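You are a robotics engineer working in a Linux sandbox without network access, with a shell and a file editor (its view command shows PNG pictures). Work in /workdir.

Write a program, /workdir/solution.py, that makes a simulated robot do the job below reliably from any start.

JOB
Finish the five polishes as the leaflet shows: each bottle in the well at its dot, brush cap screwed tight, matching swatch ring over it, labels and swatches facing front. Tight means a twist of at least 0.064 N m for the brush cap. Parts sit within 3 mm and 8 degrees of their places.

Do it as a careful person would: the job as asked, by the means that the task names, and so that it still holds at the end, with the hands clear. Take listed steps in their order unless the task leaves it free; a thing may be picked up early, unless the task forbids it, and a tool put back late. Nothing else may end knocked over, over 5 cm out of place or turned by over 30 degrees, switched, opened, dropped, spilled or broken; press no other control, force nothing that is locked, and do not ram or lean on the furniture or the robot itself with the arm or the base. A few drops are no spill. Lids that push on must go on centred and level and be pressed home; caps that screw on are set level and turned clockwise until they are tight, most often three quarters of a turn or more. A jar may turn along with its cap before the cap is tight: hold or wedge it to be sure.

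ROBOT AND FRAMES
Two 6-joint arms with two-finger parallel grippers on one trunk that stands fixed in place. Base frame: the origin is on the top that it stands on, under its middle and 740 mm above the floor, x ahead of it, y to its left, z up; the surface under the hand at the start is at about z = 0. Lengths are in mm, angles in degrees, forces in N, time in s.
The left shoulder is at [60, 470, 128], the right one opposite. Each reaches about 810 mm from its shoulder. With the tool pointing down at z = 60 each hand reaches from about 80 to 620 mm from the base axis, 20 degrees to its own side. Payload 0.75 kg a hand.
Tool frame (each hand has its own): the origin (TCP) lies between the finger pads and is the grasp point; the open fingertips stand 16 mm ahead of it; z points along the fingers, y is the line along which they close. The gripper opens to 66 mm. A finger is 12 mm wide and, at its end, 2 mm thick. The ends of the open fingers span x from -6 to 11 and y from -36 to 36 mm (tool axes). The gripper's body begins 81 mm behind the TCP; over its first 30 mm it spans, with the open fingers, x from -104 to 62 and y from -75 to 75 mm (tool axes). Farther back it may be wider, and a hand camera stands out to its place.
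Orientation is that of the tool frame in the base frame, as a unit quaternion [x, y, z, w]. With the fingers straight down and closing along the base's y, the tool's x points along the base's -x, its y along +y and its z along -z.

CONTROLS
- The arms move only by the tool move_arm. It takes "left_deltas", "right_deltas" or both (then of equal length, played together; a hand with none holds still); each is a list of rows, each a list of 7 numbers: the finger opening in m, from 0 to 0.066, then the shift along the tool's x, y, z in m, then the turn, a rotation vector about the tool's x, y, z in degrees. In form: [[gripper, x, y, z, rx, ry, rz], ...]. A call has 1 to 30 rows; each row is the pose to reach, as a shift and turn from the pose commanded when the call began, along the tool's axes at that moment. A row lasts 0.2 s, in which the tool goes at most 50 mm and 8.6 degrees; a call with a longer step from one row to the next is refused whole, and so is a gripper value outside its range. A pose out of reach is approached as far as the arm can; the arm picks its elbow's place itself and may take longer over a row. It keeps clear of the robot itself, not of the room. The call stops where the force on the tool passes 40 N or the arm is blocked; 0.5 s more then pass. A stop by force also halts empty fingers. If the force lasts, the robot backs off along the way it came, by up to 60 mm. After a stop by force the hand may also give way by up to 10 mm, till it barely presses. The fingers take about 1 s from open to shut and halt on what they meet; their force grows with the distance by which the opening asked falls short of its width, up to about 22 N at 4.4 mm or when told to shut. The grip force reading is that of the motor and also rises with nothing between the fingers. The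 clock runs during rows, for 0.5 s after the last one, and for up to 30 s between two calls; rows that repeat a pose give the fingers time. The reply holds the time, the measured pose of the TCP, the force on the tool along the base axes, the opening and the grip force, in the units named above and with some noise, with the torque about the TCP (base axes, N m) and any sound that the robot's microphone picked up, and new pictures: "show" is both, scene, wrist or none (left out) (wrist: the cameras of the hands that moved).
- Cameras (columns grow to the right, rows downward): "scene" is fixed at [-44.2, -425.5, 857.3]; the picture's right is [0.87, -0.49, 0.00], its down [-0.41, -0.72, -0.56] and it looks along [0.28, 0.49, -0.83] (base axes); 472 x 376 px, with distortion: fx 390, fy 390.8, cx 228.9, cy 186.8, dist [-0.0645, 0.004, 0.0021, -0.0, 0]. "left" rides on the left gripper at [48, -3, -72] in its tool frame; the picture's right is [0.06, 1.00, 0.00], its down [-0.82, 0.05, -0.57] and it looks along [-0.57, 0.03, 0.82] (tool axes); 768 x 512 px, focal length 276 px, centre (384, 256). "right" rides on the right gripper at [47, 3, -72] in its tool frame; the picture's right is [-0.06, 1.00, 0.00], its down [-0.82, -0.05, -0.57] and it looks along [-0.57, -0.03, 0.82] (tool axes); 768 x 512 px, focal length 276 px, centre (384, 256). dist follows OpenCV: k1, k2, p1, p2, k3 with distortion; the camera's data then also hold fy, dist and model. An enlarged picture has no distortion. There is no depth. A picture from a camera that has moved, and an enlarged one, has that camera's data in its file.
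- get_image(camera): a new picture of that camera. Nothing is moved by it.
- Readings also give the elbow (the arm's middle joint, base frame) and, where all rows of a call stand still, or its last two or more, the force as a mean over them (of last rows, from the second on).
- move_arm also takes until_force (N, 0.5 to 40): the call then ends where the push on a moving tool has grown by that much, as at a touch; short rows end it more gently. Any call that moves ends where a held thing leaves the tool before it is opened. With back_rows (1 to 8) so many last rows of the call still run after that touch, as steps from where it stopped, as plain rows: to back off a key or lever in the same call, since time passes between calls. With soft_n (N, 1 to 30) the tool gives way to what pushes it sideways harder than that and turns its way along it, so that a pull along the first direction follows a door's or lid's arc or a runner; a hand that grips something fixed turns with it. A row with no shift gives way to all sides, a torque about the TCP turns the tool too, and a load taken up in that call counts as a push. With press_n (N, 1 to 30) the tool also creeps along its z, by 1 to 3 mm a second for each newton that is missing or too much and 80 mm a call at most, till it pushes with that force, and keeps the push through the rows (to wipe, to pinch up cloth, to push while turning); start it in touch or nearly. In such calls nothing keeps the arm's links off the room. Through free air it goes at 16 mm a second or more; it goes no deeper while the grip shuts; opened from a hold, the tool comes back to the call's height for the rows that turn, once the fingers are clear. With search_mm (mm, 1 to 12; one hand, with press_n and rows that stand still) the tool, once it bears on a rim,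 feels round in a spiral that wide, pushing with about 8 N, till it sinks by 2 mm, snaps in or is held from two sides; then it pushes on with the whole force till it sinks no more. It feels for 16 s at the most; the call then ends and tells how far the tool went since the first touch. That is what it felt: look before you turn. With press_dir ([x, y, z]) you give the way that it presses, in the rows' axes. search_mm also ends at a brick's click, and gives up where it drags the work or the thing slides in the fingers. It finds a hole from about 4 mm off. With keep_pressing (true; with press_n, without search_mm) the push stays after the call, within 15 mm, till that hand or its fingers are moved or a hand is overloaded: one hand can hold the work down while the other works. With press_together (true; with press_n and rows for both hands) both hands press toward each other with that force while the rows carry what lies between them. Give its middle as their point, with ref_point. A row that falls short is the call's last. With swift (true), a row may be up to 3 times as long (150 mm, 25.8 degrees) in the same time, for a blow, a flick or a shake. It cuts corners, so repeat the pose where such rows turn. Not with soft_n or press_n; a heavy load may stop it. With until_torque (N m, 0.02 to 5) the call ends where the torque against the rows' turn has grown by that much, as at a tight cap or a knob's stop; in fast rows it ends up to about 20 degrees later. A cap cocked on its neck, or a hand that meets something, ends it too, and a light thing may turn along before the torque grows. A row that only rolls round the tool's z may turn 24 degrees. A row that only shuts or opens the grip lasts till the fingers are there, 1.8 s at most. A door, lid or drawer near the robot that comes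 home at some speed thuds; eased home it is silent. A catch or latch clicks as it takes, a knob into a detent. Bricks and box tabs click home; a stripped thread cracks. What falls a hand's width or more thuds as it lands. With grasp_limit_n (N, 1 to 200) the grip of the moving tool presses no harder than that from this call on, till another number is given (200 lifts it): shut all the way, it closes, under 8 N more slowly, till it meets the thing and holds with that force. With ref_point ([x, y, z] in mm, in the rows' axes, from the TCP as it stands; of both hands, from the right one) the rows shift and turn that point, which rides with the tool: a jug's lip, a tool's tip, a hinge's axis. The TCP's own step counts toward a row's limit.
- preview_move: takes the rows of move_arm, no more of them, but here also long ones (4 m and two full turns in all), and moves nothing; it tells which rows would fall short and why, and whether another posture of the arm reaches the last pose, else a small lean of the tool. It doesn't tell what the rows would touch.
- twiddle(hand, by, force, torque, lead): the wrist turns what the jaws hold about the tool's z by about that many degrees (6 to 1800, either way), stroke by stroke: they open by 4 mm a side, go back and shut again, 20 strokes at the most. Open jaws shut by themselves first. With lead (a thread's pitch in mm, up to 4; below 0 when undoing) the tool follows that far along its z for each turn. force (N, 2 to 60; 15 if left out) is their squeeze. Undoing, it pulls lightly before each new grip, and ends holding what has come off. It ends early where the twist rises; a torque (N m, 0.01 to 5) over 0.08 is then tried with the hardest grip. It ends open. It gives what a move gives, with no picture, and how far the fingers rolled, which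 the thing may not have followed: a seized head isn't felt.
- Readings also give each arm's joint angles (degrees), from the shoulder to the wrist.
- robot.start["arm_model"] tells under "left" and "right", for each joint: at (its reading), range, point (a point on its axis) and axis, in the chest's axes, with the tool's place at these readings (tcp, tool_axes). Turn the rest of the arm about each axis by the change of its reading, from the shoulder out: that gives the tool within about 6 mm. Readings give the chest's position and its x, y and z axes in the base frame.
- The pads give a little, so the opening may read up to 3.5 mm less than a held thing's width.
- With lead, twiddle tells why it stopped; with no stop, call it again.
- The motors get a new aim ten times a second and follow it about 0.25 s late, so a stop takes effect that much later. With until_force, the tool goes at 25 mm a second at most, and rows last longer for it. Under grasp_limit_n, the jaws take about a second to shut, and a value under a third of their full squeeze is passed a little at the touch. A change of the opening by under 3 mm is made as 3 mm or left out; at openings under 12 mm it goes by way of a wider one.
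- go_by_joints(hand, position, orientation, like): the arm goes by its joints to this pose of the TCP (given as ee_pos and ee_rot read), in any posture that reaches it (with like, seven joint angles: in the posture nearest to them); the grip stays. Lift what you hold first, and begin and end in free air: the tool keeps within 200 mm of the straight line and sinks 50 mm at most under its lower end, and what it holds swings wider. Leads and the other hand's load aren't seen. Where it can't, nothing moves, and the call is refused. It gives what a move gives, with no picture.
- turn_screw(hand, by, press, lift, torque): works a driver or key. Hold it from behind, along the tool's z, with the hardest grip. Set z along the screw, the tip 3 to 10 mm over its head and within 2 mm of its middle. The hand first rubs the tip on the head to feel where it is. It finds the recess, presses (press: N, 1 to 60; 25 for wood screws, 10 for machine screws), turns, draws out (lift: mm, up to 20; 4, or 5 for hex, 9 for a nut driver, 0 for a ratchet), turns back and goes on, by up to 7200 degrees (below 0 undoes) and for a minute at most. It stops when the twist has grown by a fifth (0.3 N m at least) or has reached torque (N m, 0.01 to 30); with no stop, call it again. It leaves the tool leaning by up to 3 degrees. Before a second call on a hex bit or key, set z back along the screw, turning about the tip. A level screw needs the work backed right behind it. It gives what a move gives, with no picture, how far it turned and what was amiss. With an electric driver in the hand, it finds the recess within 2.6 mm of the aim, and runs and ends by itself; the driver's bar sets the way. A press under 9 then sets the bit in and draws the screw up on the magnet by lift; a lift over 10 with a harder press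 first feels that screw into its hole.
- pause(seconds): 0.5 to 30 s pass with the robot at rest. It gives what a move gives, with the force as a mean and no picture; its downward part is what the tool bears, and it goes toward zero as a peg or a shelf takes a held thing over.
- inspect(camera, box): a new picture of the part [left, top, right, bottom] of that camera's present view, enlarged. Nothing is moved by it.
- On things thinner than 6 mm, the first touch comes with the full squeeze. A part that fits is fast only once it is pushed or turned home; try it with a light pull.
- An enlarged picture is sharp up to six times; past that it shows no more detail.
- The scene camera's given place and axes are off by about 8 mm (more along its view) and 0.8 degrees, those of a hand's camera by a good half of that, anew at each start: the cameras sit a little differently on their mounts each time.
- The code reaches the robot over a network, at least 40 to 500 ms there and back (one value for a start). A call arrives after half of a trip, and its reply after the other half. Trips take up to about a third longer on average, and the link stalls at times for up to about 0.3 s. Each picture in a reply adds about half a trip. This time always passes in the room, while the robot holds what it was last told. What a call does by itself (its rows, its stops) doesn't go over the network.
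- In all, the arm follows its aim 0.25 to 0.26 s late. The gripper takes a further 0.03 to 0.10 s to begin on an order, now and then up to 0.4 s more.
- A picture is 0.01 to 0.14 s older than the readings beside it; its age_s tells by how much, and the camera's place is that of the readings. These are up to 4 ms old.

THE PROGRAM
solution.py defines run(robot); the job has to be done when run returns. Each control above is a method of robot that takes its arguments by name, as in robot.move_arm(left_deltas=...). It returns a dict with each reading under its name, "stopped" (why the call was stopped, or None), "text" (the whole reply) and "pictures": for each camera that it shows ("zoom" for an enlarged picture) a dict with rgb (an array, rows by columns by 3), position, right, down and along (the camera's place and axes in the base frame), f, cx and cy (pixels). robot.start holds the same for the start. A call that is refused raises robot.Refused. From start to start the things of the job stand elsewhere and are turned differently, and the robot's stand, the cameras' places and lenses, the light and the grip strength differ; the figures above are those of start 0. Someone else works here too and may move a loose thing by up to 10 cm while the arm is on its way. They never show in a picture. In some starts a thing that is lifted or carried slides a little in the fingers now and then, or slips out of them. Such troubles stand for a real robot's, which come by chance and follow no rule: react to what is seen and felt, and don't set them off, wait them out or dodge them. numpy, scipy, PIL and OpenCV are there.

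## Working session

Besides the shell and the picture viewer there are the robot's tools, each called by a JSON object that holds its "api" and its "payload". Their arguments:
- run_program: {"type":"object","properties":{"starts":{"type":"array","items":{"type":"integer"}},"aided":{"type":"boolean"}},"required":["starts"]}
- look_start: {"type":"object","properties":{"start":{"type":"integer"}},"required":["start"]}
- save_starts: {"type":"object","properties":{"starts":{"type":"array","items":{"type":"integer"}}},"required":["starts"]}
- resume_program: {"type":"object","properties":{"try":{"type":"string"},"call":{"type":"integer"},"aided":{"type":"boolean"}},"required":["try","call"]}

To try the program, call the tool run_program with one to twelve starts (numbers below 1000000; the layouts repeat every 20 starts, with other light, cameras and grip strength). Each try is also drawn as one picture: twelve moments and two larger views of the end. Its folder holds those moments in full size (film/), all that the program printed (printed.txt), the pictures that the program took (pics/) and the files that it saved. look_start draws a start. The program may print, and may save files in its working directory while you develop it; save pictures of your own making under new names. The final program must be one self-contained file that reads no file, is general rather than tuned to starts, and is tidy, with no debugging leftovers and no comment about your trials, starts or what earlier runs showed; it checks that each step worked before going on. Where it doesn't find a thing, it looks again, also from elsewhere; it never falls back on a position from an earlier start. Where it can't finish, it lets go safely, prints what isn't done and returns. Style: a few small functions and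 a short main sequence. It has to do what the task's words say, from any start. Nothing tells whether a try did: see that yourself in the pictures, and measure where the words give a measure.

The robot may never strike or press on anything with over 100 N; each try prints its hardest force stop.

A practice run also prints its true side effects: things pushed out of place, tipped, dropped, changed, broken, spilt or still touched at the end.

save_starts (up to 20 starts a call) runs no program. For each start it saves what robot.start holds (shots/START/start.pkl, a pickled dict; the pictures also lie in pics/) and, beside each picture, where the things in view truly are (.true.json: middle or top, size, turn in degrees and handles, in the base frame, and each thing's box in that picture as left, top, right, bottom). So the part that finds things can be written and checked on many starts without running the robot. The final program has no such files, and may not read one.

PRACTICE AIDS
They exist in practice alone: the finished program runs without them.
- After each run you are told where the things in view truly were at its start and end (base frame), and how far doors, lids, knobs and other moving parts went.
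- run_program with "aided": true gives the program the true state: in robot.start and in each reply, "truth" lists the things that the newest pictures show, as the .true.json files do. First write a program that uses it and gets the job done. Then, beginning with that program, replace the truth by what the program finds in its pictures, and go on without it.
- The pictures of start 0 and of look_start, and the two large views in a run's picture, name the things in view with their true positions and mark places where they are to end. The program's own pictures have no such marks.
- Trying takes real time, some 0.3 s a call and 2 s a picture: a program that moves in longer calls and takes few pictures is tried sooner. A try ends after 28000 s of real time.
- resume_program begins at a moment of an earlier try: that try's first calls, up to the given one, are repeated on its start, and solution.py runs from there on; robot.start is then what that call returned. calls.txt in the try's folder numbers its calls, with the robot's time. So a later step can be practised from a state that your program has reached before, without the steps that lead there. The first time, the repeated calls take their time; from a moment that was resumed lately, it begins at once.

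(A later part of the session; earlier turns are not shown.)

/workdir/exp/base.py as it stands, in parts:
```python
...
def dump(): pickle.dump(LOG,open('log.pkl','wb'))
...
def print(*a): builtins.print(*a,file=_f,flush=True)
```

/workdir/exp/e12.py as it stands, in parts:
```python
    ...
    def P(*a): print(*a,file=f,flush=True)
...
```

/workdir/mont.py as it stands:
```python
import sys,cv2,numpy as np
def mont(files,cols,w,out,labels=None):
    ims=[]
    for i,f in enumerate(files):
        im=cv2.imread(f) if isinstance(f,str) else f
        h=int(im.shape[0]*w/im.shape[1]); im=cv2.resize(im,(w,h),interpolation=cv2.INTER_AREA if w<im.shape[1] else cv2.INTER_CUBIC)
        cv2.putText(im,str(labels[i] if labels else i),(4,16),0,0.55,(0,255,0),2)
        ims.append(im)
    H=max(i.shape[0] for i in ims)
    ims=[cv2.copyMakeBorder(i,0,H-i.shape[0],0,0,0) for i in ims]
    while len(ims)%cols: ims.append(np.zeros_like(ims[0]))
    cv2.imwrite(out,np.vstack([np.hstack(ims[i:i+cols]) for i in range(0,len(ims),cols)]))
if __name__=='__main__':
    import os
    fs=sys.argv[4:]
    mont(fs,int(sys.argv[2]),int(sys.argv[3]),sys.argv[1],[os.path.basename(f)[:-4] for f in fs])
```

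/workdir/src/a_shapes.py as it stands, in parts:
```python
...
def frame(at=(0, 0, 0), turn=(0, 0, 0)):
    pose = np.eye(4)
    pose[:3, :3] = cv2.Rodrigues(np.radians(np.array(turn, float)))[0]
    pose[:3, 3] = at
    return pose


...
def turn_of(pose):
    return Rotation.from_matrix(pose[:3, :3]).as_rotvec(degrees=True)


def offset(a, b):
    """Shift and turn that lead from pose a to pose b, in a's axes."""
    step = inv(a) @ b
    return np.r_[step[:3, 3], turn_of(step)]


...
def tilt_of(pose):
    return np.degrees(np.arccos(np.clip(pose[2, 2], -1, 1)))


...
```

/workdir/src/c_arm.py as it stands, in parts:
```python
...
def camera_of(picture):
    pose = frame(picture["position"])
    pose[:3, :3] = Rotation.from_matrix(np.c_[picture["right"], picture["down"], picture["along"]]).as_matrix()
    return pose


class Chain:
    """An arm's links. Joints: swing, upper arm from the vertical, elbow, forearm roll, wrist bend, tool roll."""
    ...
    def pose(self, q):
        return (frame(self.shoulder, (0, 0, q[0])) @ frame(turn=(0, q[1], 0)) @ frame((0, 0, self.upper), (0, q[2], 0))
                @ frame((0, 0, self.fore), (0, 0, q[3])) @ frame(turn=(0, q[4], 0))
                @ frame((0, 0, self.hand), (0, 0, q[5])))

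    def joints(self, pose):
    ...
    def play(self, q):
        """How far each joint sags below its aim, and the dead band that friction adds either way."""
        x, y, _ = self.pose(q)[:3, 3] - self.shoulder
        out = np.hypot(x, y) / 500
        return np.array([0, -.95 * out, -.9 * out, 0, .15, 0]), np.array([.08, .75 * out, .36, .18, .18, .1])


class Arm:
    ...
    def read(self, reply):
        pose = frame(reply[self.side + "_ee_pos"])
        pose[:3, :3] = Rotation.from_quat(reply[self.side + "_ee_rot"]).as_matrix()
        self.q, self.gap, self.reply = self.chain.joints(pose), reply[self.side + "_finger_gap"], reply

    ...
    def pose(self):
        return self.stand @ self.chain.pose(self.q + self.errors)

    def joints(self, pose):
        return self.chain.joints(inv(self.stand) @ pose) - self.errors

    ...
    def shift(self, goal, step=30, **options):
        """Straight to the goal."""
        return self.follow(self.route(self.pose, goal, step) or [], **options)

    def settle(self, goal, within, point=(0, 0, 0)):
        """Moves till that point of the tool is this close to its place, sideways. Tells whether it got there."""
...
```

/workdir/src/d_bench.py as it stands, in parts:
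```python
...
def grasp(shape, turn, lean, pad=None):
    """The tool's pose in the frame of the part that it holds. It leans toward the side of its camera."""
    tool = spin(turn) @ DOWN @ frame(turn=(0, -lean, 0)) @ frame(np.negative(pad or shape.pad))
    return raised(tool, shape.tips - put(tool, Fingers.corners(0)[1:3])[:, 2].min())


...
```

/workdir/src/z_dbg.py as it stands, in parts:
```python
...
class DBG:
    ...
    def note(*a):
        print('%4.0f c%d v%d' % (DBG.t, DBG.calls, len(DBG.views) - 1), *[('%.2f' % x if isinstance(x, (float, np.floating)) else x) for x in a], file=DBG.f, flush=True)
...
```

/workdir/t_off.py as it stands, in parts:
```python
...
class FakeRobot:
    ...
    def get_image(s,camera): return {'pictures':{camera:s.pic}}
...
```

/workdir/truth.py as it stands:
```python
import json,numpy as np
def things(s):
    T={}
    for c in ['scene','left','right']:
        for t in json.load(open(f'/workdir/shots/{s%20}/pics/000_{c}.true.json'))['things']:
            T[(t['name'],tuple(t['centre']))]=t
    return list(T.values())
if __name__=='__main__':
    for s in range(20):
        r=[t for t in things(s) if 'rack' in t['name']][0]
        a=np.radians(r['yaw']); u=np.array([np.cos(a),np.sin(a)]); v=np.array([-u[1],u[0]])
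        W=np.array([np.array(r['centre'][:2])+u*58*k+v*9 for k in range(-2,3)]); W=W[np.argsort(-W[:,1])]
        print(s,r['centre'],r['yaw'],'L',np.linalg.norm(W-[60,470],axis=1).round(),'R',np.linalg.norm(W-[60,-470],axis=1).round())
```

```bash
cd /workdir && grep calibrated runs/010_start104/log.txt runs/010_start112/log.txt | cut -c1-220; cat t_off.py; cat > exp/mk_peck.py <<'EOF'
import pickle, sys, re, numpy as np, base64
run, view_i, errors, miss = sys.argv[1], int(sys.argv[2]), eval(sys.argv[3]), eval(sys.argv[4])
src=''.join(open(f'src/{n}.py').read() for n in ('a_shapes','b_vision','c_arm','d_bench','e_job','z_dbg'))
log=pickle.load(open(f'runs/{run}/log.pkl','rb')); v=log['views'][view_i]
start=pickle.load(open('shots/%d/start.pkl'%(int(run.split('start')[1])%20),'rb'))
state=dict(v=v,errors=errors,miss=miss,model=start['arm_model'],chest=start['chest position'])
src+='''
import base64
S=pickle.loads(base64.b64decode(%r))
'''%base64.b64encode(pickle.dumps(state)).decode()
src+=open('exp/peck_body.py').read()
open('solution.py','w').write(src)
EOF
python3 - <<'EOF'
import pickle
a=pickle.load(open('/workdir/shots/4/start.pkl','rb'));b=pickle.load(open('/workdir/shots/12/start.pkl','rb'))
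print(a['chest position'],b['chest position'],a['arm_model']['right']['point'],b['arm_model']['right']['point'])
EOF
```

```text
runs/010_start104/log.txt:  16 c10 v4 calibrated right [ 0.06  0.12  0.04 -1.58  1.22 -0.82] [ 4.02 -0.26 -3.5 ] [-0.01  0.   -0.77  0.06  0.25 -0.  ] [224.01  14.64] 86.86
runs/010_start104/log.txt:  39 c23 v10 calibrated left [-0.11  0.82 -0.03  2.72  1.09 -0.94] [-2.77  3.88  3.55] [-3.25 -5.53  9.96 -0.67  0.9  -0.55] [227.18  22.46] 87.42
runs/010_start112/log.txt:  15 c10 v4 calibrated right [ 0.25 -0.22 -0.3  -4.59 -1.7   4.41] [ 2.27 -2.01 -1.44] [-0.    0.    1.02  0.08  0.46 -0.  ] [347.67 -25.04] -82.99
runs/010_start112/log.txt:  37 c23 v10 calibrated left [ 0.05 -0.04  0.32 -0.34 -1.97  1.85] [ 2.26  2.63 -6.09] [14.37 -5.84 -1.53 -0.17 -0.18 -0.84] [333.55 -14.33] -82.15
import pickle,sys,time
for f in ['a_shapes','b_vision','c_arm']: exec(open(f'src/{f}.py').read())
np.set_printoptions(precision=2,suppress=True,linewidth=170)
from mont import mont
from truth import things
def draw(view,items):
    im=(view.image*(.6+.4*view.clear[...,None]))[...,::-1].astype('u1').copy()
    for shape,pose,txt in items:
        uv=view.trace(pose,shape.edges(view.eye(pose)))[0]
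        for u in uv[(abs(uv)<2000).all(1)]: cv2.circle(im,tuple(int(a*8) for a in u),5,(0,255,0),-1,cv2.LINE_AA,3)
        cv2.putText(im,txt,tuple(int(a) for a in np.clip(uv.max(0),20,[700,500])),0,.45,(255,255,0),1)
    return im
class FakeRobot:
    def __init__(s,start): s.start=start
    def get_image(s,camera): return {'pictures':{camera:s.pic}}
class _D:
    def __getattr__(s,n): return lambda *a,**k:None
DBG=_D()
exec(open('src/d_bench.py').read())
[0.1, 0.1, 127.8] [-0.0, -0.0, 127.9] [[60.0, -470.0, -48.0], [60.0, -470.0, 0.0], [60.0, -470.0, 0.0], [-17.2, -493.7, 295.0], [172.0, -435.7, 324.2], [266.6, -406.7, 338.8], [265.1, -407.0, 234.0]] [[60.0, -470.0, -48.0], [60.0, -470.0, 0.0], [60.0, -470.0, 0.0], [89.0, -448.0, 303.7], [238.4, -334.6, 373.1], [313.1, -277.9, 407.9], [311.7, -278.7, 303.1]]
```

```bash
cd /workdir && cat > exp/peck_body.py <<'EOF'
def _run(robot):
    v=S['v']; side=v['side']
    arm=Arm.__new__(Arm); arm.robot=robot; arm.side=side; arm.sign=-1
    arm.chain=Chain({'arm_model':S['model'],'chest position':S['chest']},side)
    arm.errors=np.array(S['errors']); arm.stand=v['tool']@inv(arm.chain.pose(v['q']+arm.errors)); arm.mount=inv(v['tool'])@v['camera']
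    arm.opening=0; arm.load=None
    r=robot.get_image(camera=side); arm.read(robot.start)
    arm.given_mount=inv(arm.chain.pose(arm.q))@camera_of(r['pictures'][side]); arm.lag=arm.chain.play(arm.q)[0]
    lean=tilt_of(arm.pose@DOWN)
    base=frame(-np.array(S['miss'])*-1)@arm.pose      # rim at 78
    at=lambda rim,dx=0,dy=0: frame((dx,dy,rim-78))@base
    point=put(inv(grasp(Cap,0,round(lean/5)*5)),(0,0,0))
    def state(tag,goal):
        DBG.note(tag,put(arm.pose,point)-put(at(0),point),offset(goal,arm.pose)[3:],arm.reply[side+'_force'])
    def truth():
        r=robot.get_image(camera=side); p=put(arm.pose,point)
        arm.q=arm.chain.joints(camera_of(r['pictures'][side])@inv(arm.given_mount))
        DBG.views.append(dict(side=side,camera=arm.pose@arm.mount,tool=arm.pose,gap=arm.gap,call=DBG.calls,q=arm.q))
        DBG.note('      ',[(th['name'][6:10],th['centre'],th['yaw'],th['tilt']) for th in r['truth'] if ('cap' in th['name'] or 'polish' in th['name']) and norm(np.array(th['centre'][:2])-p[:2])<25])
    DBG.note('tool x',arm.pose[:3,0],'base',put(at(0),point))
    arm.shift(at(51),3); state('above',at(51)); truth()
    for dx,dy in [(0,0),(0,-1),(0,-2),(0,-3),(0,1),(1,0),(1,-1),(1,-2),(-1,-2),(-1,-1),(-1,0),(2,-1),(-2,-1),(0,0),(0,-1)]:
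        arm.settle(at(50,dx,dy),.35,point); state('ready %d %d'%(dx,dy),at(50))
        arm.shift(at(44,dx,dy),1.5,touching=True); state('  peck',at(44)); truth()
        arm.shift(at(51,dx,dy),2)
    arm.settle(at(50,0,1.5),.35,point); state('ready',at(50))
    arm.shift(at(46,0,1.5),1.5,touching=True); state('  peck',at(44)); truth()
    down=arm.pose[:3,:3].T@(0,0,-1)
    arm.read(robot.move_arm(right_deltas=[[0,0,0,0,0,0,0]]*3,press_n=4,search_mm=4,press_dir=[float(a) for a in down]))
    state('searched',at(44)); truth(); DBG.note([l for l in arm.reply['text'].split('\n') if not l.startswith(('left','right_','t:','chest'))])
EOF
python3 exp/mk_peck.py 010_start104 50 "[0.06,0.12,0.04,-1.58,1.22,-0.82]" "[-0.43,-0.36,-1.24]" && python3 -m py_compile solution.py
```

```text
(no output)
```

{"api": "resume_program", "payload": {"try": "010_start104", "call": 275, "aided": true}}

```text
start 104: the program ran to its end; ended at 698 s after 158 calls; force stops 0; side effects: house yellow cap is still touched; picture: runs/013_start104/film.png
truly, at the start (base frame, mm): house color rack middle [226.0, 19.0, 11.0], turned 87.0 degrees; house polish bottle middle [219.0, 402.0, 30.0], turned -91.0 degrees; house polish bottle middle [212.0, 316.0, 30.0], turned -74.0 degrees; house polish bottle middle [203.0, 267.0, 30.0], turned -94.0 degrees; house polish bottle middle [285.0, 361.0, 30.0], turned -102.0 degrees; house polish bottle middle [276.0, 257.0, 30.0], turned 17.0 degrees; swatch ring middle [218.0, -215.0, 19.0], turned -92.0 degrees; swatch ring middle [217.0, -261.0, 19.0], turned -92.0 degrees; swatch ring middle [215.0, -307.0, 19.0], turned -92.0 degrees; swatch ring middle [213.0, -353.0, 19.0], turned -92.0 degrees; swatch ring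 middle [212.0, -399.0, 19.0], turned -92.0 degrees; brush cap middle [287.0, -217.0, 41.0], turned -92.0 degrees; brush cap middle [286.0, -263.0, 41.0], turned -92.0 degrees; brush cap middle [284.0, -309.0, 41.0], turned -92.0 degrees; brush cap middle [256.0, -358.0, 15.0], turned -100.0 degrees; brush cap middle [281.0, -401.0, 41.0], turned -92.0 degrees
truly, at the end (base frame, mm): house color rack middle [226.0, 19.0, 11.0], turned 87.0 degrees; house polish bottle middle [219.0, 21.0, 33.0], turned 88.0 degrees; house polish bottle middle [226.0, 134.0, 33.0], turned 87.0 degrees; house polish bottle middle [213.0, -96.0, 33.0], turned 88.0 degrees; house polish bottle middle [216.0, -39.0, 33.0], turned 87.0 degrees; house polish bottle middle [223.0, 78.0, 33.0], turned 87.0 degrees; swatch ring middle [228.0, 134.0, 58.0], turned 87.0 degrees; brush cap middle [226.0, 134.0, 52.0], turned 139.0 degrees; brush cap middle [219.0, 21.0, 55.0], turned -90.0 degrees; brush cap middle [284.0, -309.0, 41.0], turned -92.0 degrees; bottle board middle [245.0, 330.0, 3.0], turned -97.0 degrees; polish set leaflet middle [460.0, 50.0, 133.0], turned -87.0 degrees; brush board middle [249.0, -308.0, 19.0], turned -92.0 degrees
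```

```bash
cd /workdir; grep -v settle runs/013_start104/log.txt | cut -c1-200  | sed -e 's/\.0\b//g' | cut -d' ' -f3-
```

```text
 0 c1 v-1 tool x [-0.96  0.06 -0.27] base [218.93  15.03   8.13]
c2 v-1 above [-1.03 -1.11 44.25] [ 0.99 -0.03 -0.15] [1.8, 6.1, 7.1]
c3 v0        [('poli', [220, 18, 33], 87, 1), ('cap', [220, 18, 55], -94, 1)]
c10 v0 ready 0 0 [-0.91 -0.26 48.47] [ 0.19 -0.01 -0.16] [0.3, 5.5, -4]
c11 v0   peck [-0.4   0.27 44.22] [-0.25  0.12 -0.01] [1.1, 6.7, 7.9]
c12 v1        [('poli', [220, 20, 33], 87, 0), ('cap', [220, 20, 54], -94, 0)]
c20 v1 ready 0 -1 [-0.22 -1.66 48.77] [ 0.19 -0.01 -0.16] [2.6, 12.7, -3.9]
c21 v1   peck [-0.41 -1.83 44.29] [-0.08 -0.46 -0.27] [-0.1, 6.7, 7.5]
c22 v2        [('poli', [220, 18, 33], 87, 1), ('cap', [220, 18, 55], -94, 1)]
c30 v2 ready 0 -2 [-0.01 -2.29 50.66] [ 0.11 -0.    0.08] [-2.3, -9.8, -1.6]
c31 v2   peck [ 0.17 -2.2  47.18] [ 0.32 -0.01 -0.07] [-1.3, 1.4, 3.5]
c32 v3        [('poli', [220, 18, 35], 87, 1), ('cap', [221, 18, 57], -94, 1)]
c38 v3 ready 0 -3 [ 0.15 -2.81 50.82] [-0.45 -0.1   0.26] [3.9, 19.5, -0.2]
c39 v3   peck [-0.16 -2.35 45.05] [-0.37 -0.34  0.11] [-2.9, -11.1, 2.7]
c40 v4        [('poli', [220, 18, 33], 87, 2), ('cap', [220, 17, 55], -94, 2)]
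c48 v4 ready 0 1 [ 1.37  0.46 49.14] [0.01 0.   0.21] [1.8, 2.4, -6.4]
c49 v4   peck [ 1.15  0.3  45.73] [-0.14  0.01 -0.02] [0.8, 0.8, 4.4]
c50 v5        [('poli', [221, 20, 33], 87, 2), ('cap', [221, 20, 55], -94, 2)]
c58 v5 ready 1 0 [ 1.4   0.2  52.75] [ 0.14 -0.    0.33] [-2.4, -12.3, -3.6]
c59 v5   peck [ 1.8   0.49 47.99] [-0.36  0.13  0.02] [-0.8, 0, 5.2]
c60 v6        [('poli', [221, 20, 36], 87, 2), ('cap', [222, 20, 58], -94, 2)]
c68 v6 ready 1 -1 [ 1.08 -1.26 49.94] [-0.02  0.   -0.02] [-2.5, -9.8, -2.9]
c69 v6   peck [ 0.5  -1.36 45.83] [-0.04  0.12 -0.15] [-1.3, -5.5, 2.1]
c70 v7        [('poli', [220, 18, 34], 87, 2), ('cap', [221, 18, 56], -94, 2)]
c78 v7 ready 1 -2 [ 0.48 -1.66 50.34] [-0.02  0.   -0.02] [1.6, 8.2, 0.8]
c79 v7   peck [ 1.25 -1.89 45.73] [-0.12  0.01  0.09] [0.9, 4.1, 3.4]
c80 v8        [('poli', [221, 18, 33], 87, 2), ('cap', [222, 18, 55], -94, 2)]
c88 v8 ready -1 -2 [-0.56 -2.39 50.43] [-0.12  0.12  0.11] [-0.8, -10.7, -3.1]
c89 v8   peck [-0.85 -2.32 46.58] [-0.06 -0.35 -0.15] [1.8, 2.1, 3.8]
c90 v9        [('poli', [219, 18, 34], 87, 2), ('cap', [219, 18, 56], -94, 2)]
c98 v9 ready -1 -1 [-0.74 -0.77 50.05] [-0.13 -0.12  0.11] [2.7, 11.3, -3.7]
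c99 v9   peck [-1.02 -0.66 45.35] [-0.12 -0.    0.21] [-1.6, -4.4, 3.3]
c100 v10        [('poli', [220, 19, 33], 87, 1), ('cap', [220, 19, 55], -94, 1)]
c108 v10 ready -1 0 [-1.   -0.45 49.65] [-0.04 -0.   -0.13] [-2.2, -14, -3.1]
c109 v10   peck [-1.11 -0.19 47.44] [-0.16  0.   -0.12] [0.4, 2.1, 4.1]
c110 v11        [('poli', [220, 20, 35], 87, 1), ('cap', [220, 19, 57], -93, 1)]
c118 v11 ready 2 -1 [ 2.31 -0.65 50.3 ] [-0.21  0.13  0.24] [-3, -3, -3.3]
c119 v11   peck [ 2.98  0.18 46.68] [-0.35  0.14  0.01] [-2.7, -0.1, 6.7]
c120 v12        [('poli', [221, 20, 34], 87, 4), ('cap', [223, 20, 56], -93, 4)]
c127 v12 ready -2 -1 [-2.17 -0.89 50.69] [ 0.05 -0.24 -0.25] [3.8, 5.3, -1.8]
c128 v12   peck [-2.71 -0.   45.75] [-0.21  0.   -0.47] [0.1, -9.7, 1.6]
c129 v13        [('poli', [218, 20, 33], 87, 1), ('cap', [218, 19, 55], -91, 1)]
c137 v13 ready 0 0 [-1.51  0.58 49.55] [ 0.07  0.22 -0.25] [-3.2, -11.3, -1]
c138 v13   peck [-0.62  0.93 45.36] [ 0.11 -0.01  0.19] [-2.7, -4.9, 5.5]
c139 v14        [('poli', [220, 20, 33], 87, 1), ('cap', [220, 20, 55], -92, 1)]
c144 v14 ready 0 -1 [-0.2  -1.19 50.54] [-0.12  0.    0.11] [-3.7, -15.7, -2.9]
c145 v14   peck [-0.03 -0.29 46.14] [-0.14  0.   -0.02] [-1.9, 0.7, 3.8]
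c146 v15        [('poli', [220, 19, 33], 87, 1), ('cap', [221, 19, 55], -91, 1)]
c154 v15 ready [ 1.67  1.45 48.74] [0.01 0.   0.22] [4.1, 18.3, -1.2]
c155 v15   peck [ 1.51  1.35 46.12] [-0.25 -0.1   0.  ] [3.1, 10.5, 3.2]
c156 v16        [('poli', [221, 20, 33], 87, 2), ('cap', [222, 21, 55], -91, 2)]
c157 v16 searched [-1.49  2.54 44.64] [-0.84 -0.66 -1.66] [-3.3, -22.4, 7.3]
c158 v17        [('poli', [219, 21, 33], 88, 2), ('cap', [219, 21, 55], -90, 2)]
c158 v17 ["right joints allow a turn about the tool's z of: [90, -260]", 'the right tool went since the first touch: [-3.4, 1.1, -1.4]']
c158 v17 END
```

```bash
cd /workdir && cat > t5.py <<'EOF'
exec(open('t_off.py').read())
import matplotlib; matplotlib.use('Agg'); import matplotlib.pyplot as plt
st=pickle.load(open('shots/4/start.pkl','rb'))
fig,ax=plt.subplots(3,6,figsize=(18,9))
for r,run in enumerate(['010_start104','010_start112','010_start105']):
    L=pickle.load(open(f'runs/{run}/log.pkl','rb'))
    for side,mk in (('left','x'),('right','o')):
        ch=Chain(st,side); off=None; rows=[]
        for m in [m for m in L['moves'] if m['side']==side]:
            if m['t']>{'010_start104':298,'010_start112':277,'010_start105':225}[run] and side=='left': break
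            if m['t']>{'010_start104':747,'010_start112':548,'010_start105':1e9}[run] or m['stopped']: break
            aim=m['aim'] if off is None else off
            off=aim+m['aims'][-1]-m['aim']
            if m['touching']: continue
            path=np.vstack([m['aim'],m['aims']])
            d=np.zeros(6)
            for k in range(len(path)-1):
                s=path[k+1]-path[k]; d=np.where(abs(s)>.05,np.sign(s),d)
            moved=abs(m['q']-m['before'])>.1
            x,y,_=ch.pose(m['q'])[:3,3]-ch.shoulder
            rows.append((np.hypot(x,y),off-m['q'],d*moved,m['t']))
        for j in range(6):
            for s,c in ((1,'r'),(-1,'b')):
                p=np.array([(o,l[j]) for o,l,d,t in rows if d[j]==s])
                ax[r,j].plot(*p.T,c+mk,ms=4,mfc='none')
plt.tight_layout(); plt.savefig('view/p.png',dpi=75)
EOF
python3 t5.py
```

```text
Traceback (most recent call last):
  File "/workdir/t5.py", line 2, in <module>
    import matplotlib; matplotlib.use('Agg'); import matplotlib.pyplot as plt
    ^^^^^^^^^^^^^^^^^
ModuleNotFoundError: No module named 'matplotlib'
```

View /workdir/view/p.png

```text
The path /workdir/view/p.png does not exist. Please provide a valid path.
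```

```bash
cd /workdir && cat > plot.py <<'EOF'
import cv2, numpy as np
def panel(series,title='',w=300,h=240):
    im=np.full((h,w,3),255,'u1'); P=np.vstack([p for p,_,_ in series if len(p)])
    lo,hi=P.min(0),P.max(0); hi=np.maximum(hi,lo+1e-3)
    for p,c,m in series:
        for x,y in (np.array(p).reshape(-1,2)-lo)/(hi-lo):
            pt=(int(35+x*(w-45)),int(h-20-y*(h-35)))
            cv2.circle(im,pt,2,c,1 if m=='o' else -1)
    for t,pt in ((f'{hi[1]:.2f}',(0,15)),(f'{lo[1]:.2f}',(0,h-20)),(f'{lo[0]:.0f}',(30,h-4)),(f'{hi[0]:.0f}',(w-35,h-4)),(title,(w//2-20,11))): cv2.putText(im,t,pt,0,.38,(0,0,0),1)
    return im
def sheet(rows,path): cv2.imwrite(path,np.vstack([np.hstack(r) for r in rows]))
EOF
cat > t5.py <<'EOF'
exec(open('t_off.py').read())
from plot import *
st=pickle.load(open('shots/4/start.pkl','rb')); S=[]
for r,run in enumerate(['010_start104','010_start112','010_start105']):
    L=pickle.load(open(f'runs/{run}/log.pkl','rb')); ser=[[] for _ in range(6)]
    for side,mk in (('left','x'),('right','o')):
        ch=Chain(st,side); off=None; rows=[]
        for m in [m for m in L['moves'] if m['side']==side]:
            if m['t']>{'010_start104':298,'010_start112':277,'010_start105':225}[run] and side=='left': break
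            if m['t']>{'010_start104':747,'010_start112':548,'010_start105':1e9}[run] or m['stopped']: break
            aim=m['aim'] if off is None else off
            off=aim+m['aims'][-1]-m['aim']
            if m['touching']: continue
            path=np.vstack([m['aim'],m['aims']])
            d=np.zeros(6)
            for k in range(len(path)-1):
                s=path[k+1]-path[k]; d=np.where(abs(s)>.05,np.sign(s),d)
            moved=abs(m['q']-m['before'])>.1
            x,y,_=ch.pose(m['q'])[:3,3]-ch.shoulder
            rows.append((np.hypot(x,y),off-m['q'],d*moved,m['t']))
        for j in range(6):
            for s,c in ((1,(0,0,255) if side=='left' else (0,140,255)),(-1,(255,0,0) if side=='left' else (0,160,0))):
                ser[j].append((np.array([(o,l[j]) for o,l,d,t in rows if d[j]==s]),c,mk))
    S.append([panel(ser[j],f'j{j+1}') for j in range(5)])
sheet(S,'view/p.png')
EOF
python3 t5.py
```

```text
(no output)
```

View /workdir/view/p.png

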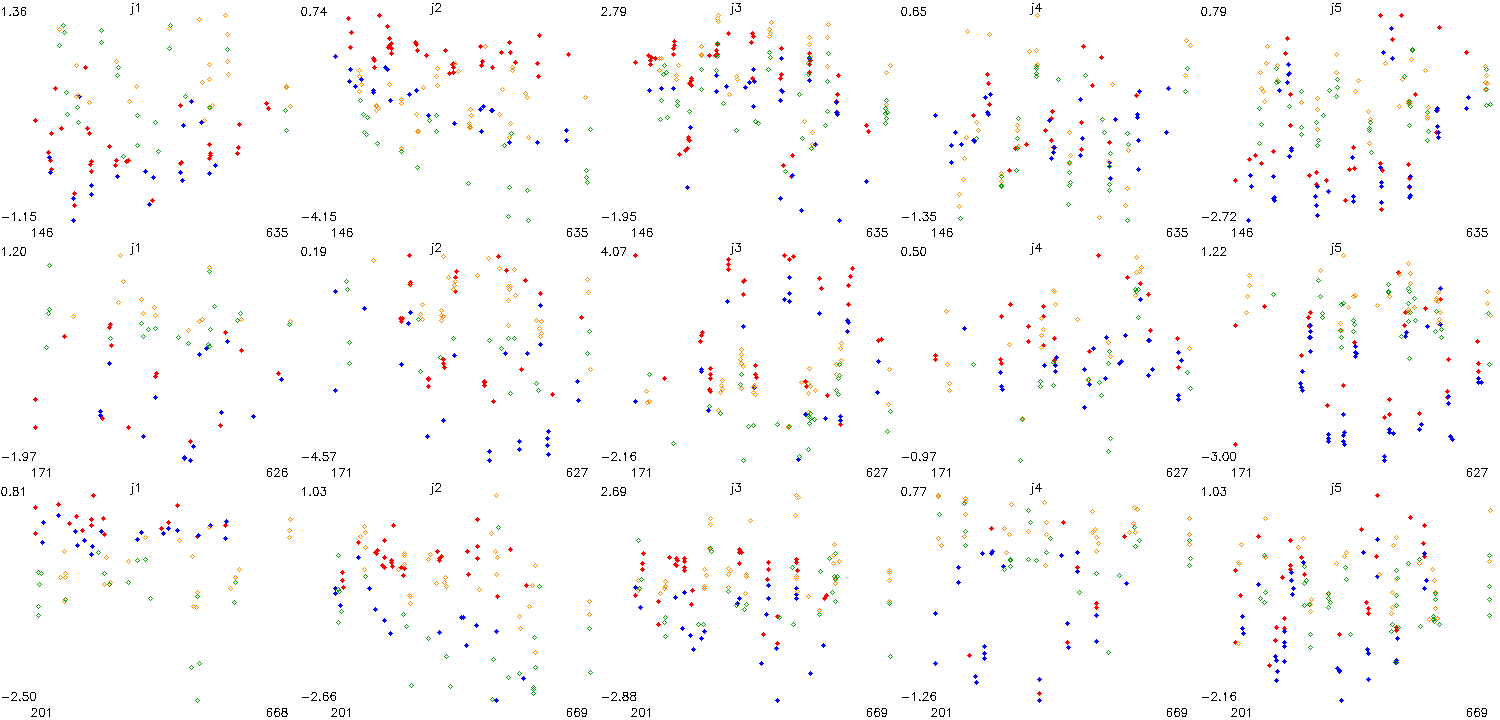

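```bash
cd /workdir && cat > t5.py <<'EOF'
exec(open('t_off.py').read())
from plot import *
st=pickle.load(open('shots/4/start.pkl','rb')); S=[]; ALL={}
for r,run in enumerate(['010_start104','010_start112','010_start105']):
    L=pickle.load(open(f'runs/{run}/log.pkl','rb')); ser=[[] for _ in range(6)]
    for side,mk in (('left','x'),('right','o')):
        ch=Chain(st,side); C=np.eye(4); rows=[]; M=[m for m in L['moves'] if m['side']==side]; C0=ch.pose(M[0]['aim'])
        for m in M:
            if m['t']>{'010_start104':298,'010_start112':277,'010_start105':225}[run] and side=='left': break
            if m['t']>{'010_start104':747,'010_start112':548,'010_start105':1e9}[run] or m['stopped']: break
            C=C@inv(ch.pose(m['aim']))@ch.pose(m['aims'][-1])
            if m['touching']: continue
            path=np.vstack([m['aim'],m['aims']])
            d=np.zeros(6)
            for k in range(len(path)-1):
                s=path[k+1]-path[k]; d=np.where(abs(s)>.05,np.sign(s),d)
            moved=abs(m['q']-m['before'])>.1
            x,y,_=ch.pose(m['q'])[:3,3]-ch.shoulder
            rows.append((np.hypot(x,y),C,m['q'],d*moved,m['t'],m['F'],len(m['aims'])))
        O=np.array([r_[0] for r_ in rows]); D=np.array([r_[3] for r_ in rows])
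        def lags(x): return np.array([ch.joints(C0@frame(x[:3],x[3:])@r_[1])-r_[2] for r_ in rows])
        def res(x,show=False):
            l=lags(x); out=[]
            for j in range(6):
                k=D[:,j]!=0; A=np.c_[O[k]/500,D[k,j],D[k,j]*O[k]/500,np.ones(k.sum())] if j in (1,2) else np.c_[D[k,j],np.ones(k.sum())*(j==4)]
                c=np.linalg.lstsq(A,l[k,j],rcond=None)[0]; out.append(l[k,j]-A@c)
                if show: print('   j',j+1,c,'rms %.3f'%out[-1].std())
            return np.concatenate(out)
        x=least_squares(res,np.zeros(6),loss='soft_l1',f_scale=.1).x; l=lags(x)
        print(run,side,x,(C0@frame(x[:3],x[3:]))[:3,3],turn_of(C0@frame(x[:3],x[3:])@DOWN),'start',ch.pose(M[0]['before'])[:3,3]); res(x,True)
        ALL[run,side]=(rows,l)
        for j in range(6):
            for s,c in ((1,(0,0,255) if side=='left' else (0,140,255)),(-1,(255,0,0) if side=='left' else (0,160,0))):
                ser[j].append((np.c_[O,l[:,j]][D[:,j]==s],c,mk))
    S.append([panel(ser[j],f'j{j+1}') for j in range(5)])
sheet(S,'view/p.png'); pickle.dump(ALL,open('lags.pkl','wb'))
EOF
python3 t5.py
```

```text
010_start104 left [ 0.33 -0.13  2.79 -0.2   0.13  0.02] [396.15 469.17 263.46] [ 0.31 -0.16 -0.01] start [396.72 469.3  259.35]
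   j 1 [0.11 0.  ] rms 0.221
   j 2 [-1.68  0.16  0.68  0.65] rms 0.200
   j 3 [ 0.36  0.58 -0.24 -0.58] rms 0.302
   j 4 [0.12 0.  ] rms 0.152
   j 5 [ 0.2  -0.18] rms 0.277
   j 6 [0.12 0.  ] rms 0.293
010_start104 right [1.55 0.57 2.57 0.18 0.13 0.09] [ 341.58 -484.21  266.88] [-0.11  0.15 -0.09] start [ 343.48 -484.8   264.14]
   j 1 [0.15 0.  ] rms 0.263
   j 2 [-1.1   0.16  0.58  0.13] rms 0.352
   j 3 [ 0.19  0.21  0.22 -0.43] rms 0.593
   j 4 [0.09 0.  ] rms 0.150
   j 5 [ 0.16 -0.09] rms 0.428
   j 6 [0.15 0.  ] rms 0.316
010_start112 left [-0.37 -0.25  3.47 -0.11  0.16 -0.04] [396.63 469.96 273.99] [ 0.22 -0.14 -0.3 ] start [396.74 470.2  270.57]
   j 1 [0.1 0. ] rms 0.198
   j 2 [-1.67  0.39  0.34  0.68] rms 0.261
   j 3 [ 0.29  0.43  0.05 -0.47] rms 0.309
   j 4 [0.12 0.  ] rms 0.136
   j 5 [ 0.26 -0.36] rms 0.240
   j 6 [0.12 0.  ] rms 0.231
010_start112 right [-1.58  0.28  3.61  0.09  0.11 -0.  ] [ 382.38 -362.08  278.45] [ 0.02 -0.02  0.24] start [ 381.36 -362.18  275.11]
   j 1 [0.09 0.  ] rms 0.202
   j 2 [-1.    0.44  0.19  0.14] rms 0.368
   j 3 [-0.42  0.26  0.18 -0.04] rms 0.395
   j 4 [0.13 0.  ] rms 0.177
   j 5 [ 0.21 -0.14] rms 0.346
   j 6 [0.16 0.  ] rms 0.287
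010_start105 left [ 0.56  0.83  7.07 -0.51  0.47 -0.01] [348.56  48.66 220.27] [-0.01  0.05 -0.33] start [349.21  47.68 214.04]
   j 1 [0.1 0. ] rms 0.162
   j 2 [-1.47  0.17  0.6   0.62] rms 0.231
   j 3 [ 0.2   0.35  0.19 -0.15] rms 0.280
   j 4 [0.06 0.  ] rms 0.150
   j 5 [ 0.25 -0.52] rms 0.266
   j 6 [0.11 0.  ] rms 0.210
010_start105 right [ 0.74  0.28  1.34  0.21  0.2  -0.03] [ 309.2  -280.16  306.1 ] [-0.06 -0.04  0.14] start [ 310.82 -279.79  301.29]
   j 1 [0.22 0.  ] rms 0.351
   j 2 [-1.04  0.33  0.23  0.12] rms 0.609
   j 3 [ 0.42  0.37  0.01 -0.67] rms 0.477
   j 4 [0.13 0.  ] rms 0.174
   j 5 [0.25 0.01] rms 0.319
   j 6 [0.16 0.  ] rms 0.243
```

View /workdir/view/p.png

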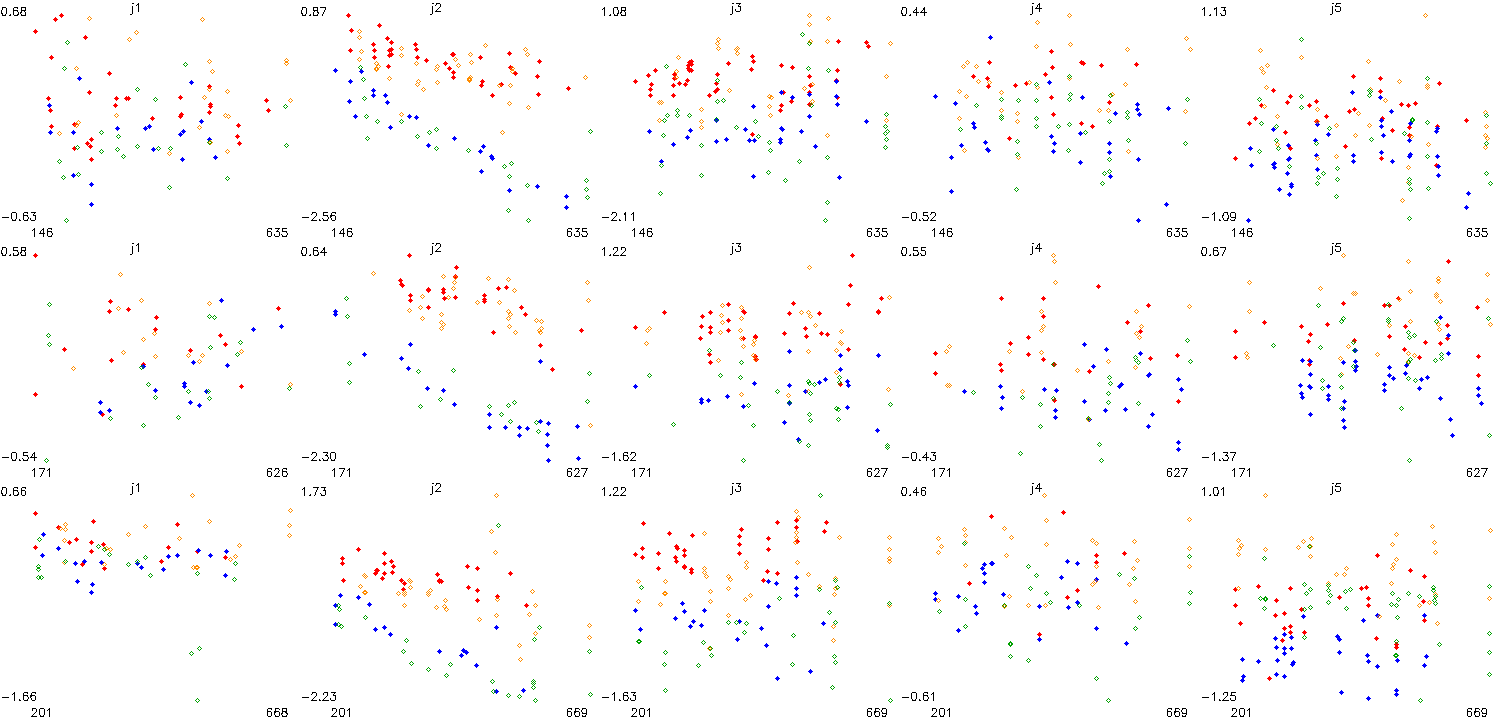

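```bash
cd /workdir && cat > t6.py <<'EOF'
exec(open('t_off.py').read())
st=pickle.load(open('shots/4/start.pkl','rb')); ALL=pickle.load(open('lags.pkl','rb'))
rows,l=ALL['010_start104','left']; ch=Chain(st,'left')
for r,a in list(zip(rows,l))[14:56]:
    p=ch.pose(r[2])[:3,3]-ch.shoulder
    print('%4.0f n%-2d'%(r[4],r[6]),r[2].round(0),''.join('-0+'[int(s)+1] for s in r[3]),a,'tq1 %.2f'%(np.cross(p,r[5])[2]/1000))
EOF
python3 t6.py
```

```text
  59 n6  [ -60.    3.  119.    4.   64. -149.] 0---++ [-0.05 -0.6  -0.83 -0.19  0.18  0.27] tq1 0.13
  65 n26 [-74.  41.  56.  -0.  71.  -7.] ++--++ [-0.14  0.1  -1.45 -0.03  0.38 -0.19] tq1 -0.07
  67 n6  [-74.  57.  38.  -5.  74.  20.] +++--+ [ 0.07 -0.36  0.59  0.   -0.81  0.22] tq1 0.92
  68 n2  [-73.  57.  42.  -6.  71.  20.] +-+--0 [ 0.13 -2.35  0.65 -0.44 -0.95  0.31] tq1 0.08
  69 n1  [-73.  56.  42.  -6.  71.  20.] 000000 [ 0.16 -2.31  0.65 -0.47 -1.04  0.21] tq1 0.55
  70 n1  [-73.  57.  41.  -6.  71.  20.] 000000 [ 0.14 -2.43  0.88 -0.38 -1.16  0.17] tq1 0.16
  75 n6  [-73.  55.  40.  -6.  74.  20.] 0--0+- [-0.25 -2.17 -0.58  0.06 -0.02 -0.16] tq1 0.08
  82 n18 [-26.  -4. 122.  -2.  60. -14.] ++++-+ [ 0.19  0.28  0.34  0.22 -0.82  0.11] tq1 -0.13
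  83 n4  [-25.   1. 125.  -2.  52. -12.] +++0-+ [-0.24  0.41  0.22  0.27 -0.73 -0.49] tq1 -0.09
  84 n1  [-25.   1. 126.  -2.  51. -13.] -+000- [-0.53  0.29  0.01  0.4  -0.3  -1.  ] tq1 -0.02
  86 n3  [-25.   3. 126.  -2.  49. -14.] -++0-- [-0.41  0.21  0.35  0.31 -0.71 -0.64] tq1 0.01
  86 n1  [-26.   3. 126.  -2.  49. -14.] +0+00+ [-0.12 -0.32  0.31  0.   -0.54 -0.08] tq1 0.13
  87 n1  [-26.   3. 127.  -2.  49. -14.] 0000+0 [ 0.15 -0.52  0.27 -0.11 -0.32  0.57] tq1 0.07
  88 n1  [-25.   3. 127.  -2.  49. -12.] +00-0+ [-0.16 -0.62  0.27  0.34 -0.33 -0.28] tq1 0.10
  92 n6  [-25.  -1. 124.  -2.  56. -13.] 0--0+0 [-0.23 -1.02 -0.72  0.08  0.25  0.06] tq1 0.09
  98 n26 [-71.  39.  60.  -2.  80.  93.] -+--++ [-0.23 -0.11 -0.96 -0.02  0.16  0.24] tq1 -0.06
  99 n5  [-73.  50.  51.  -2.  77. 110.] +++--- [-0.1  -0.15 -0.2   0.02 -0.1  -0.35] tq1 0.01
 101 n1  [-73.  51.  51.  -2.  77. 111.] ++0--+ [-0.03 -0.46  0.45 -0.52 -0.61  0.18] tq1 0.03
 102 n1  [-73.  51.  52.  -3.  76. 111.] 00+--+ [-0.08 -2.05  0.67 -0.23 -0.52 -0.01] tq1 -0.03
 102 n1  [-73.  51.  52.  -3.  76. 111.] 000000 [-0.18 -2.05  0.88  0.09 -0.54 -0.2 ] tq1 -0.58
 103 n1  [-73.  50.  53.  -3.  76. 111.] 00+0-0 [-0.26 -2.    0.06  0.26 -0.14 -0.39] tq1 0.16
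 104 n1  [-73.  50.  52.  -3.  76. 111.] 00-++- [-0.29 -2.02 -0.19  0.21 -0.51 -0.47] tq1 -0.22
 105 n1  [-73.  50.  52.  -3.  77. 111.] 00-000 [-0.34 -2.    0.04  0.19 -0.93 -0.54] tq1 0.55
 106 n1  [-73.  51.  52.  -2.  76. 111.] 00+--0 [-0.33 -2.06  0.22 -0.   -0.41 -0.57] tq1 0.30
 111 n6  [-73.  49.  49.  -2.  80. 110.] 0--0+- [-0.01 -2.01 -0.32 -0.26 -0.08  0.4 ] tq1 0.62
 119 n26 [-46. -20. 128.  -1.  70. -20.] +-+-+- [ 0.66 -0.84  0.22  0.03  0.01  0.33] tq1 0.10
 121 n4  [-28. -30. 133.  -2.  75. -28.] +-+-+- [ 0.58 -0.05  0.05  0.06 -0.42  0.4 ] tq1 0.02
 122 n3  [-23. -20. 135.  -2.  63. -22.] +++0-+ [ 0.15  0.87  0.14  0.12 -1.09  0.09] tq1 -0.20
 124 n4  [-23. -14. 139.  -2.  54. -22.] +++--0 [ 0.41  0.62 -0.01 -0.38 -0.51  0.6 ] tq1 -0.14
 125 n1  [-22. -14. 139.  -2.  54. -21.] +00-0+ [-0.03  0.01  0.06 -0.23 -0.16 -0.02] tq1 0.13
 126 n1  [-22. -14. 139.  -2.  54. -21.] 00+000 [-0.35 -0.11 -0.17  0.04  0.05 -0.48] tq1 0.00
 127 n3  [-23. -12. 140.  -2.  50. -22.] -++0-- [-0.07  0.27 -0.08  0.12 -0.32 -0.03] tq1 -0.00
 128 n1  [-23. -12. 140.  -2.  50. -22.] 000000 [ 0.1  -0.32 -0.08  0.22 -0.13  0.24] tq1 0.22
 129 n1  [-23. -12. 140.  -2.  51. -21.] +-000+ [ 0.07 -0.25 -0.13  0.33 -0.07 -0.03] tq1 -0.03
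 132 n6  [-23. -18. 136.  -2.  60. -21.] ---0+0 [ 0.11 -0.57 -0.73  0.04 -0.05  0.07] tq1 -0.04
 138 n26 [-69.  26.  79.  -1.  73.  88.] -+--++ [-0.24 -0.24 -0.71  0.06  0.   -0.22] tq1 -0.05
 140 n6  [-71.  38.  71.  -1.  69. 112.] +++0-- [ 0.22  0.23 -0.32  0.02 -0.23  0.15] tq1 -0.01
 142 n2  [-70.  39.  71.  -2.  68. 113.] +++--+ [ 0.11 -0.02 -0.03 -0.31 -0.38  0.17] tq1 0.04
 143 n1  [-70.  39.  71.  -2.  67. 113.] 00+0-- [-0.03 -0.12  0.12 -0.43 -0.41  0.09] tq1 -0.10
 143 n1  [-70.  39.  72.  -3.  67. 113.] 00+-00 [-0.18 -1.39 -0.13 -0.2  -0.2  -0.15] tq1 0.05
 144 n1  [-70.  39.  71.  -2.  67. 113.] -0-++- [-0.12 -1.5  -0.5   0.03 -0.09 -0.09] tq1 0.06
 145 n1  [-71.  39.  72.  -2.  67. 113.] +000-0 [ 0.1  -1.55  0.08 -0.09 -0.05  0.15] tq1 0.14
```

```bash
cd /workdir && cat > exp/e14.py <<'EOF'
import numpy as np, pickle
def run(robot):
    L=[]
    def go(tag,rows,**o):
        r=robot.move_arm(right_deltas=[[.066]+[float(a) for a in np.r_[np.array(x[:3])/1000,x[3:]]] for x in rows],**o)
        L.append((tag,rows[-1],r['t'],r['right_ee_pos'],r['right_ee_rot'],r['right_force'],r['right_torque'],r['right_joint angles']))
    p=np.array(robot.start['right_ee_pos']); d=np.array([300,30,130])-p; d=d*(-1,1,-1)
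    go('go',[np.r_[d*(i+1)/14,0,0,0] for i in range(14)])
    for k in range(5): go('zero',[np.zeros(6)])
    for ax in (0,2):
        for s,n in ((.4,22),(-.4,22)):
            for k in range(n): go('ax%d'%ax,[np.eye(6)[ax]*s])
    for k in range(6): go('pm',[np.eye(6)[0]*10*(-1)**k])
    for k in range(6): go('pm3',[np.eye(6)[0]*10*(-1)**k]*3)
    for k in range(6): go('pmz',[np.eye(6)[2]*30*(-1)**k*(i+1)/6 for i in range(6)])
    pickle.dump(L,open('log.pkl','wb'))
EOF
cp exp/e14.py solution.py
```

```text
(no output)
```

{"api": "run_program", "payload": {"starts": [5], "aided": true}}

```text
start 5: the program ran to its end; ended at 100 s after 112 calls; force stops 0; side effects: none; picture: runs/014_start5/film.png
truly, at the start (base frame, mm): house color rack middle [300.0, 39.0, 11.0], turned -83.0 degrees; house polish bottle middle [271.0, 439.0, 30.0], turned -81.0 degrees; house polish bottle middle [272.0, 371.0, 30.0], turned -95.0 degrees; house polish bottle middle [278.0, 303.0, 30.0], turned -84.0 degrees; house polish bottle middle [343.0, 409.0, 30.0], turned -92.0 degrees; house polish bottle middle [342.0, 350.0, 30.0], turned 108.0 degrees; swatch ring middle [261.0, -168.0, 19.0], turned -90.0 degrees; swatch ring middle [261.0, -214.0, 19.0], turned -90.0 degrees; swatch ring middle [261.0, -260.0, 19.0], turned -90.0 degrees; swatch ring middle [261.0, -306.0, 19.0], turned -90.0 degrees; swatch ring middle [261.0, -352.0, 19.0], turned -90.0 degrees; brush cap middle [330.0, -168.0, 41.0], turned -90.0 degrees; brush cap middle [330.0, -214.0, 41.0], turned -90.0 degrees; brush cap middle [330.0, -260.0, 41.0], turned -90.0 degrees; brush cap middle [330.0, -306.0, 41.0], turned -90.0 degrees; brush cap middle [330.0, -352.0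, 41.0], turned -90.0 degrees
truly, at the end (base frame, mm): house color rack middle [300.0, 39.0, 11.0], turned -83.0 degrees; house polish bottle middle [271.0, 439.0, 30.0], turned -81.0 degrees; house polish bottle middle [272.0, 371.0, 30.0], turned -95.0 degrees; house polish bottle middle [278.0, 303.0, 30.0], turned -84.0 degrees; house polish bottle middle [343.0, 409.0, 30.0], turned -92.0 degrees; house polish bottle middle [342.0, 350.0, 30.0], turned 108.0 degrees; swatch ring middle [261.0, -168.0, 19.0], turned -90.0 degrees; swatch ring middle [261.0, -214.0, 19.0], turned -90.0 degrees; brush cap middle [330.0, -168.0, 41.0], turned -90.0 degrees; brush cap middle [330.0, -214.0, 41.0], turned -90.0 degrees; brush cap middle [330.0, -260.0, 41.0], turned -90.0 degrees; brush cap middle [330.0, -306.0, 41.0], turned -90.0 degrees; brush cap middle [330.0, -352.0, 41.0], turned -90.0 degrees; polish set leaflet middle [534.0, 55.0, 133.0], turned -98.0 degrees; brush board middle [295.0, -260.0, 19.0], turned -90.0 degrees; bottle board middle [309.0, 372.0, 3.0], turned -87.0 degrees
```

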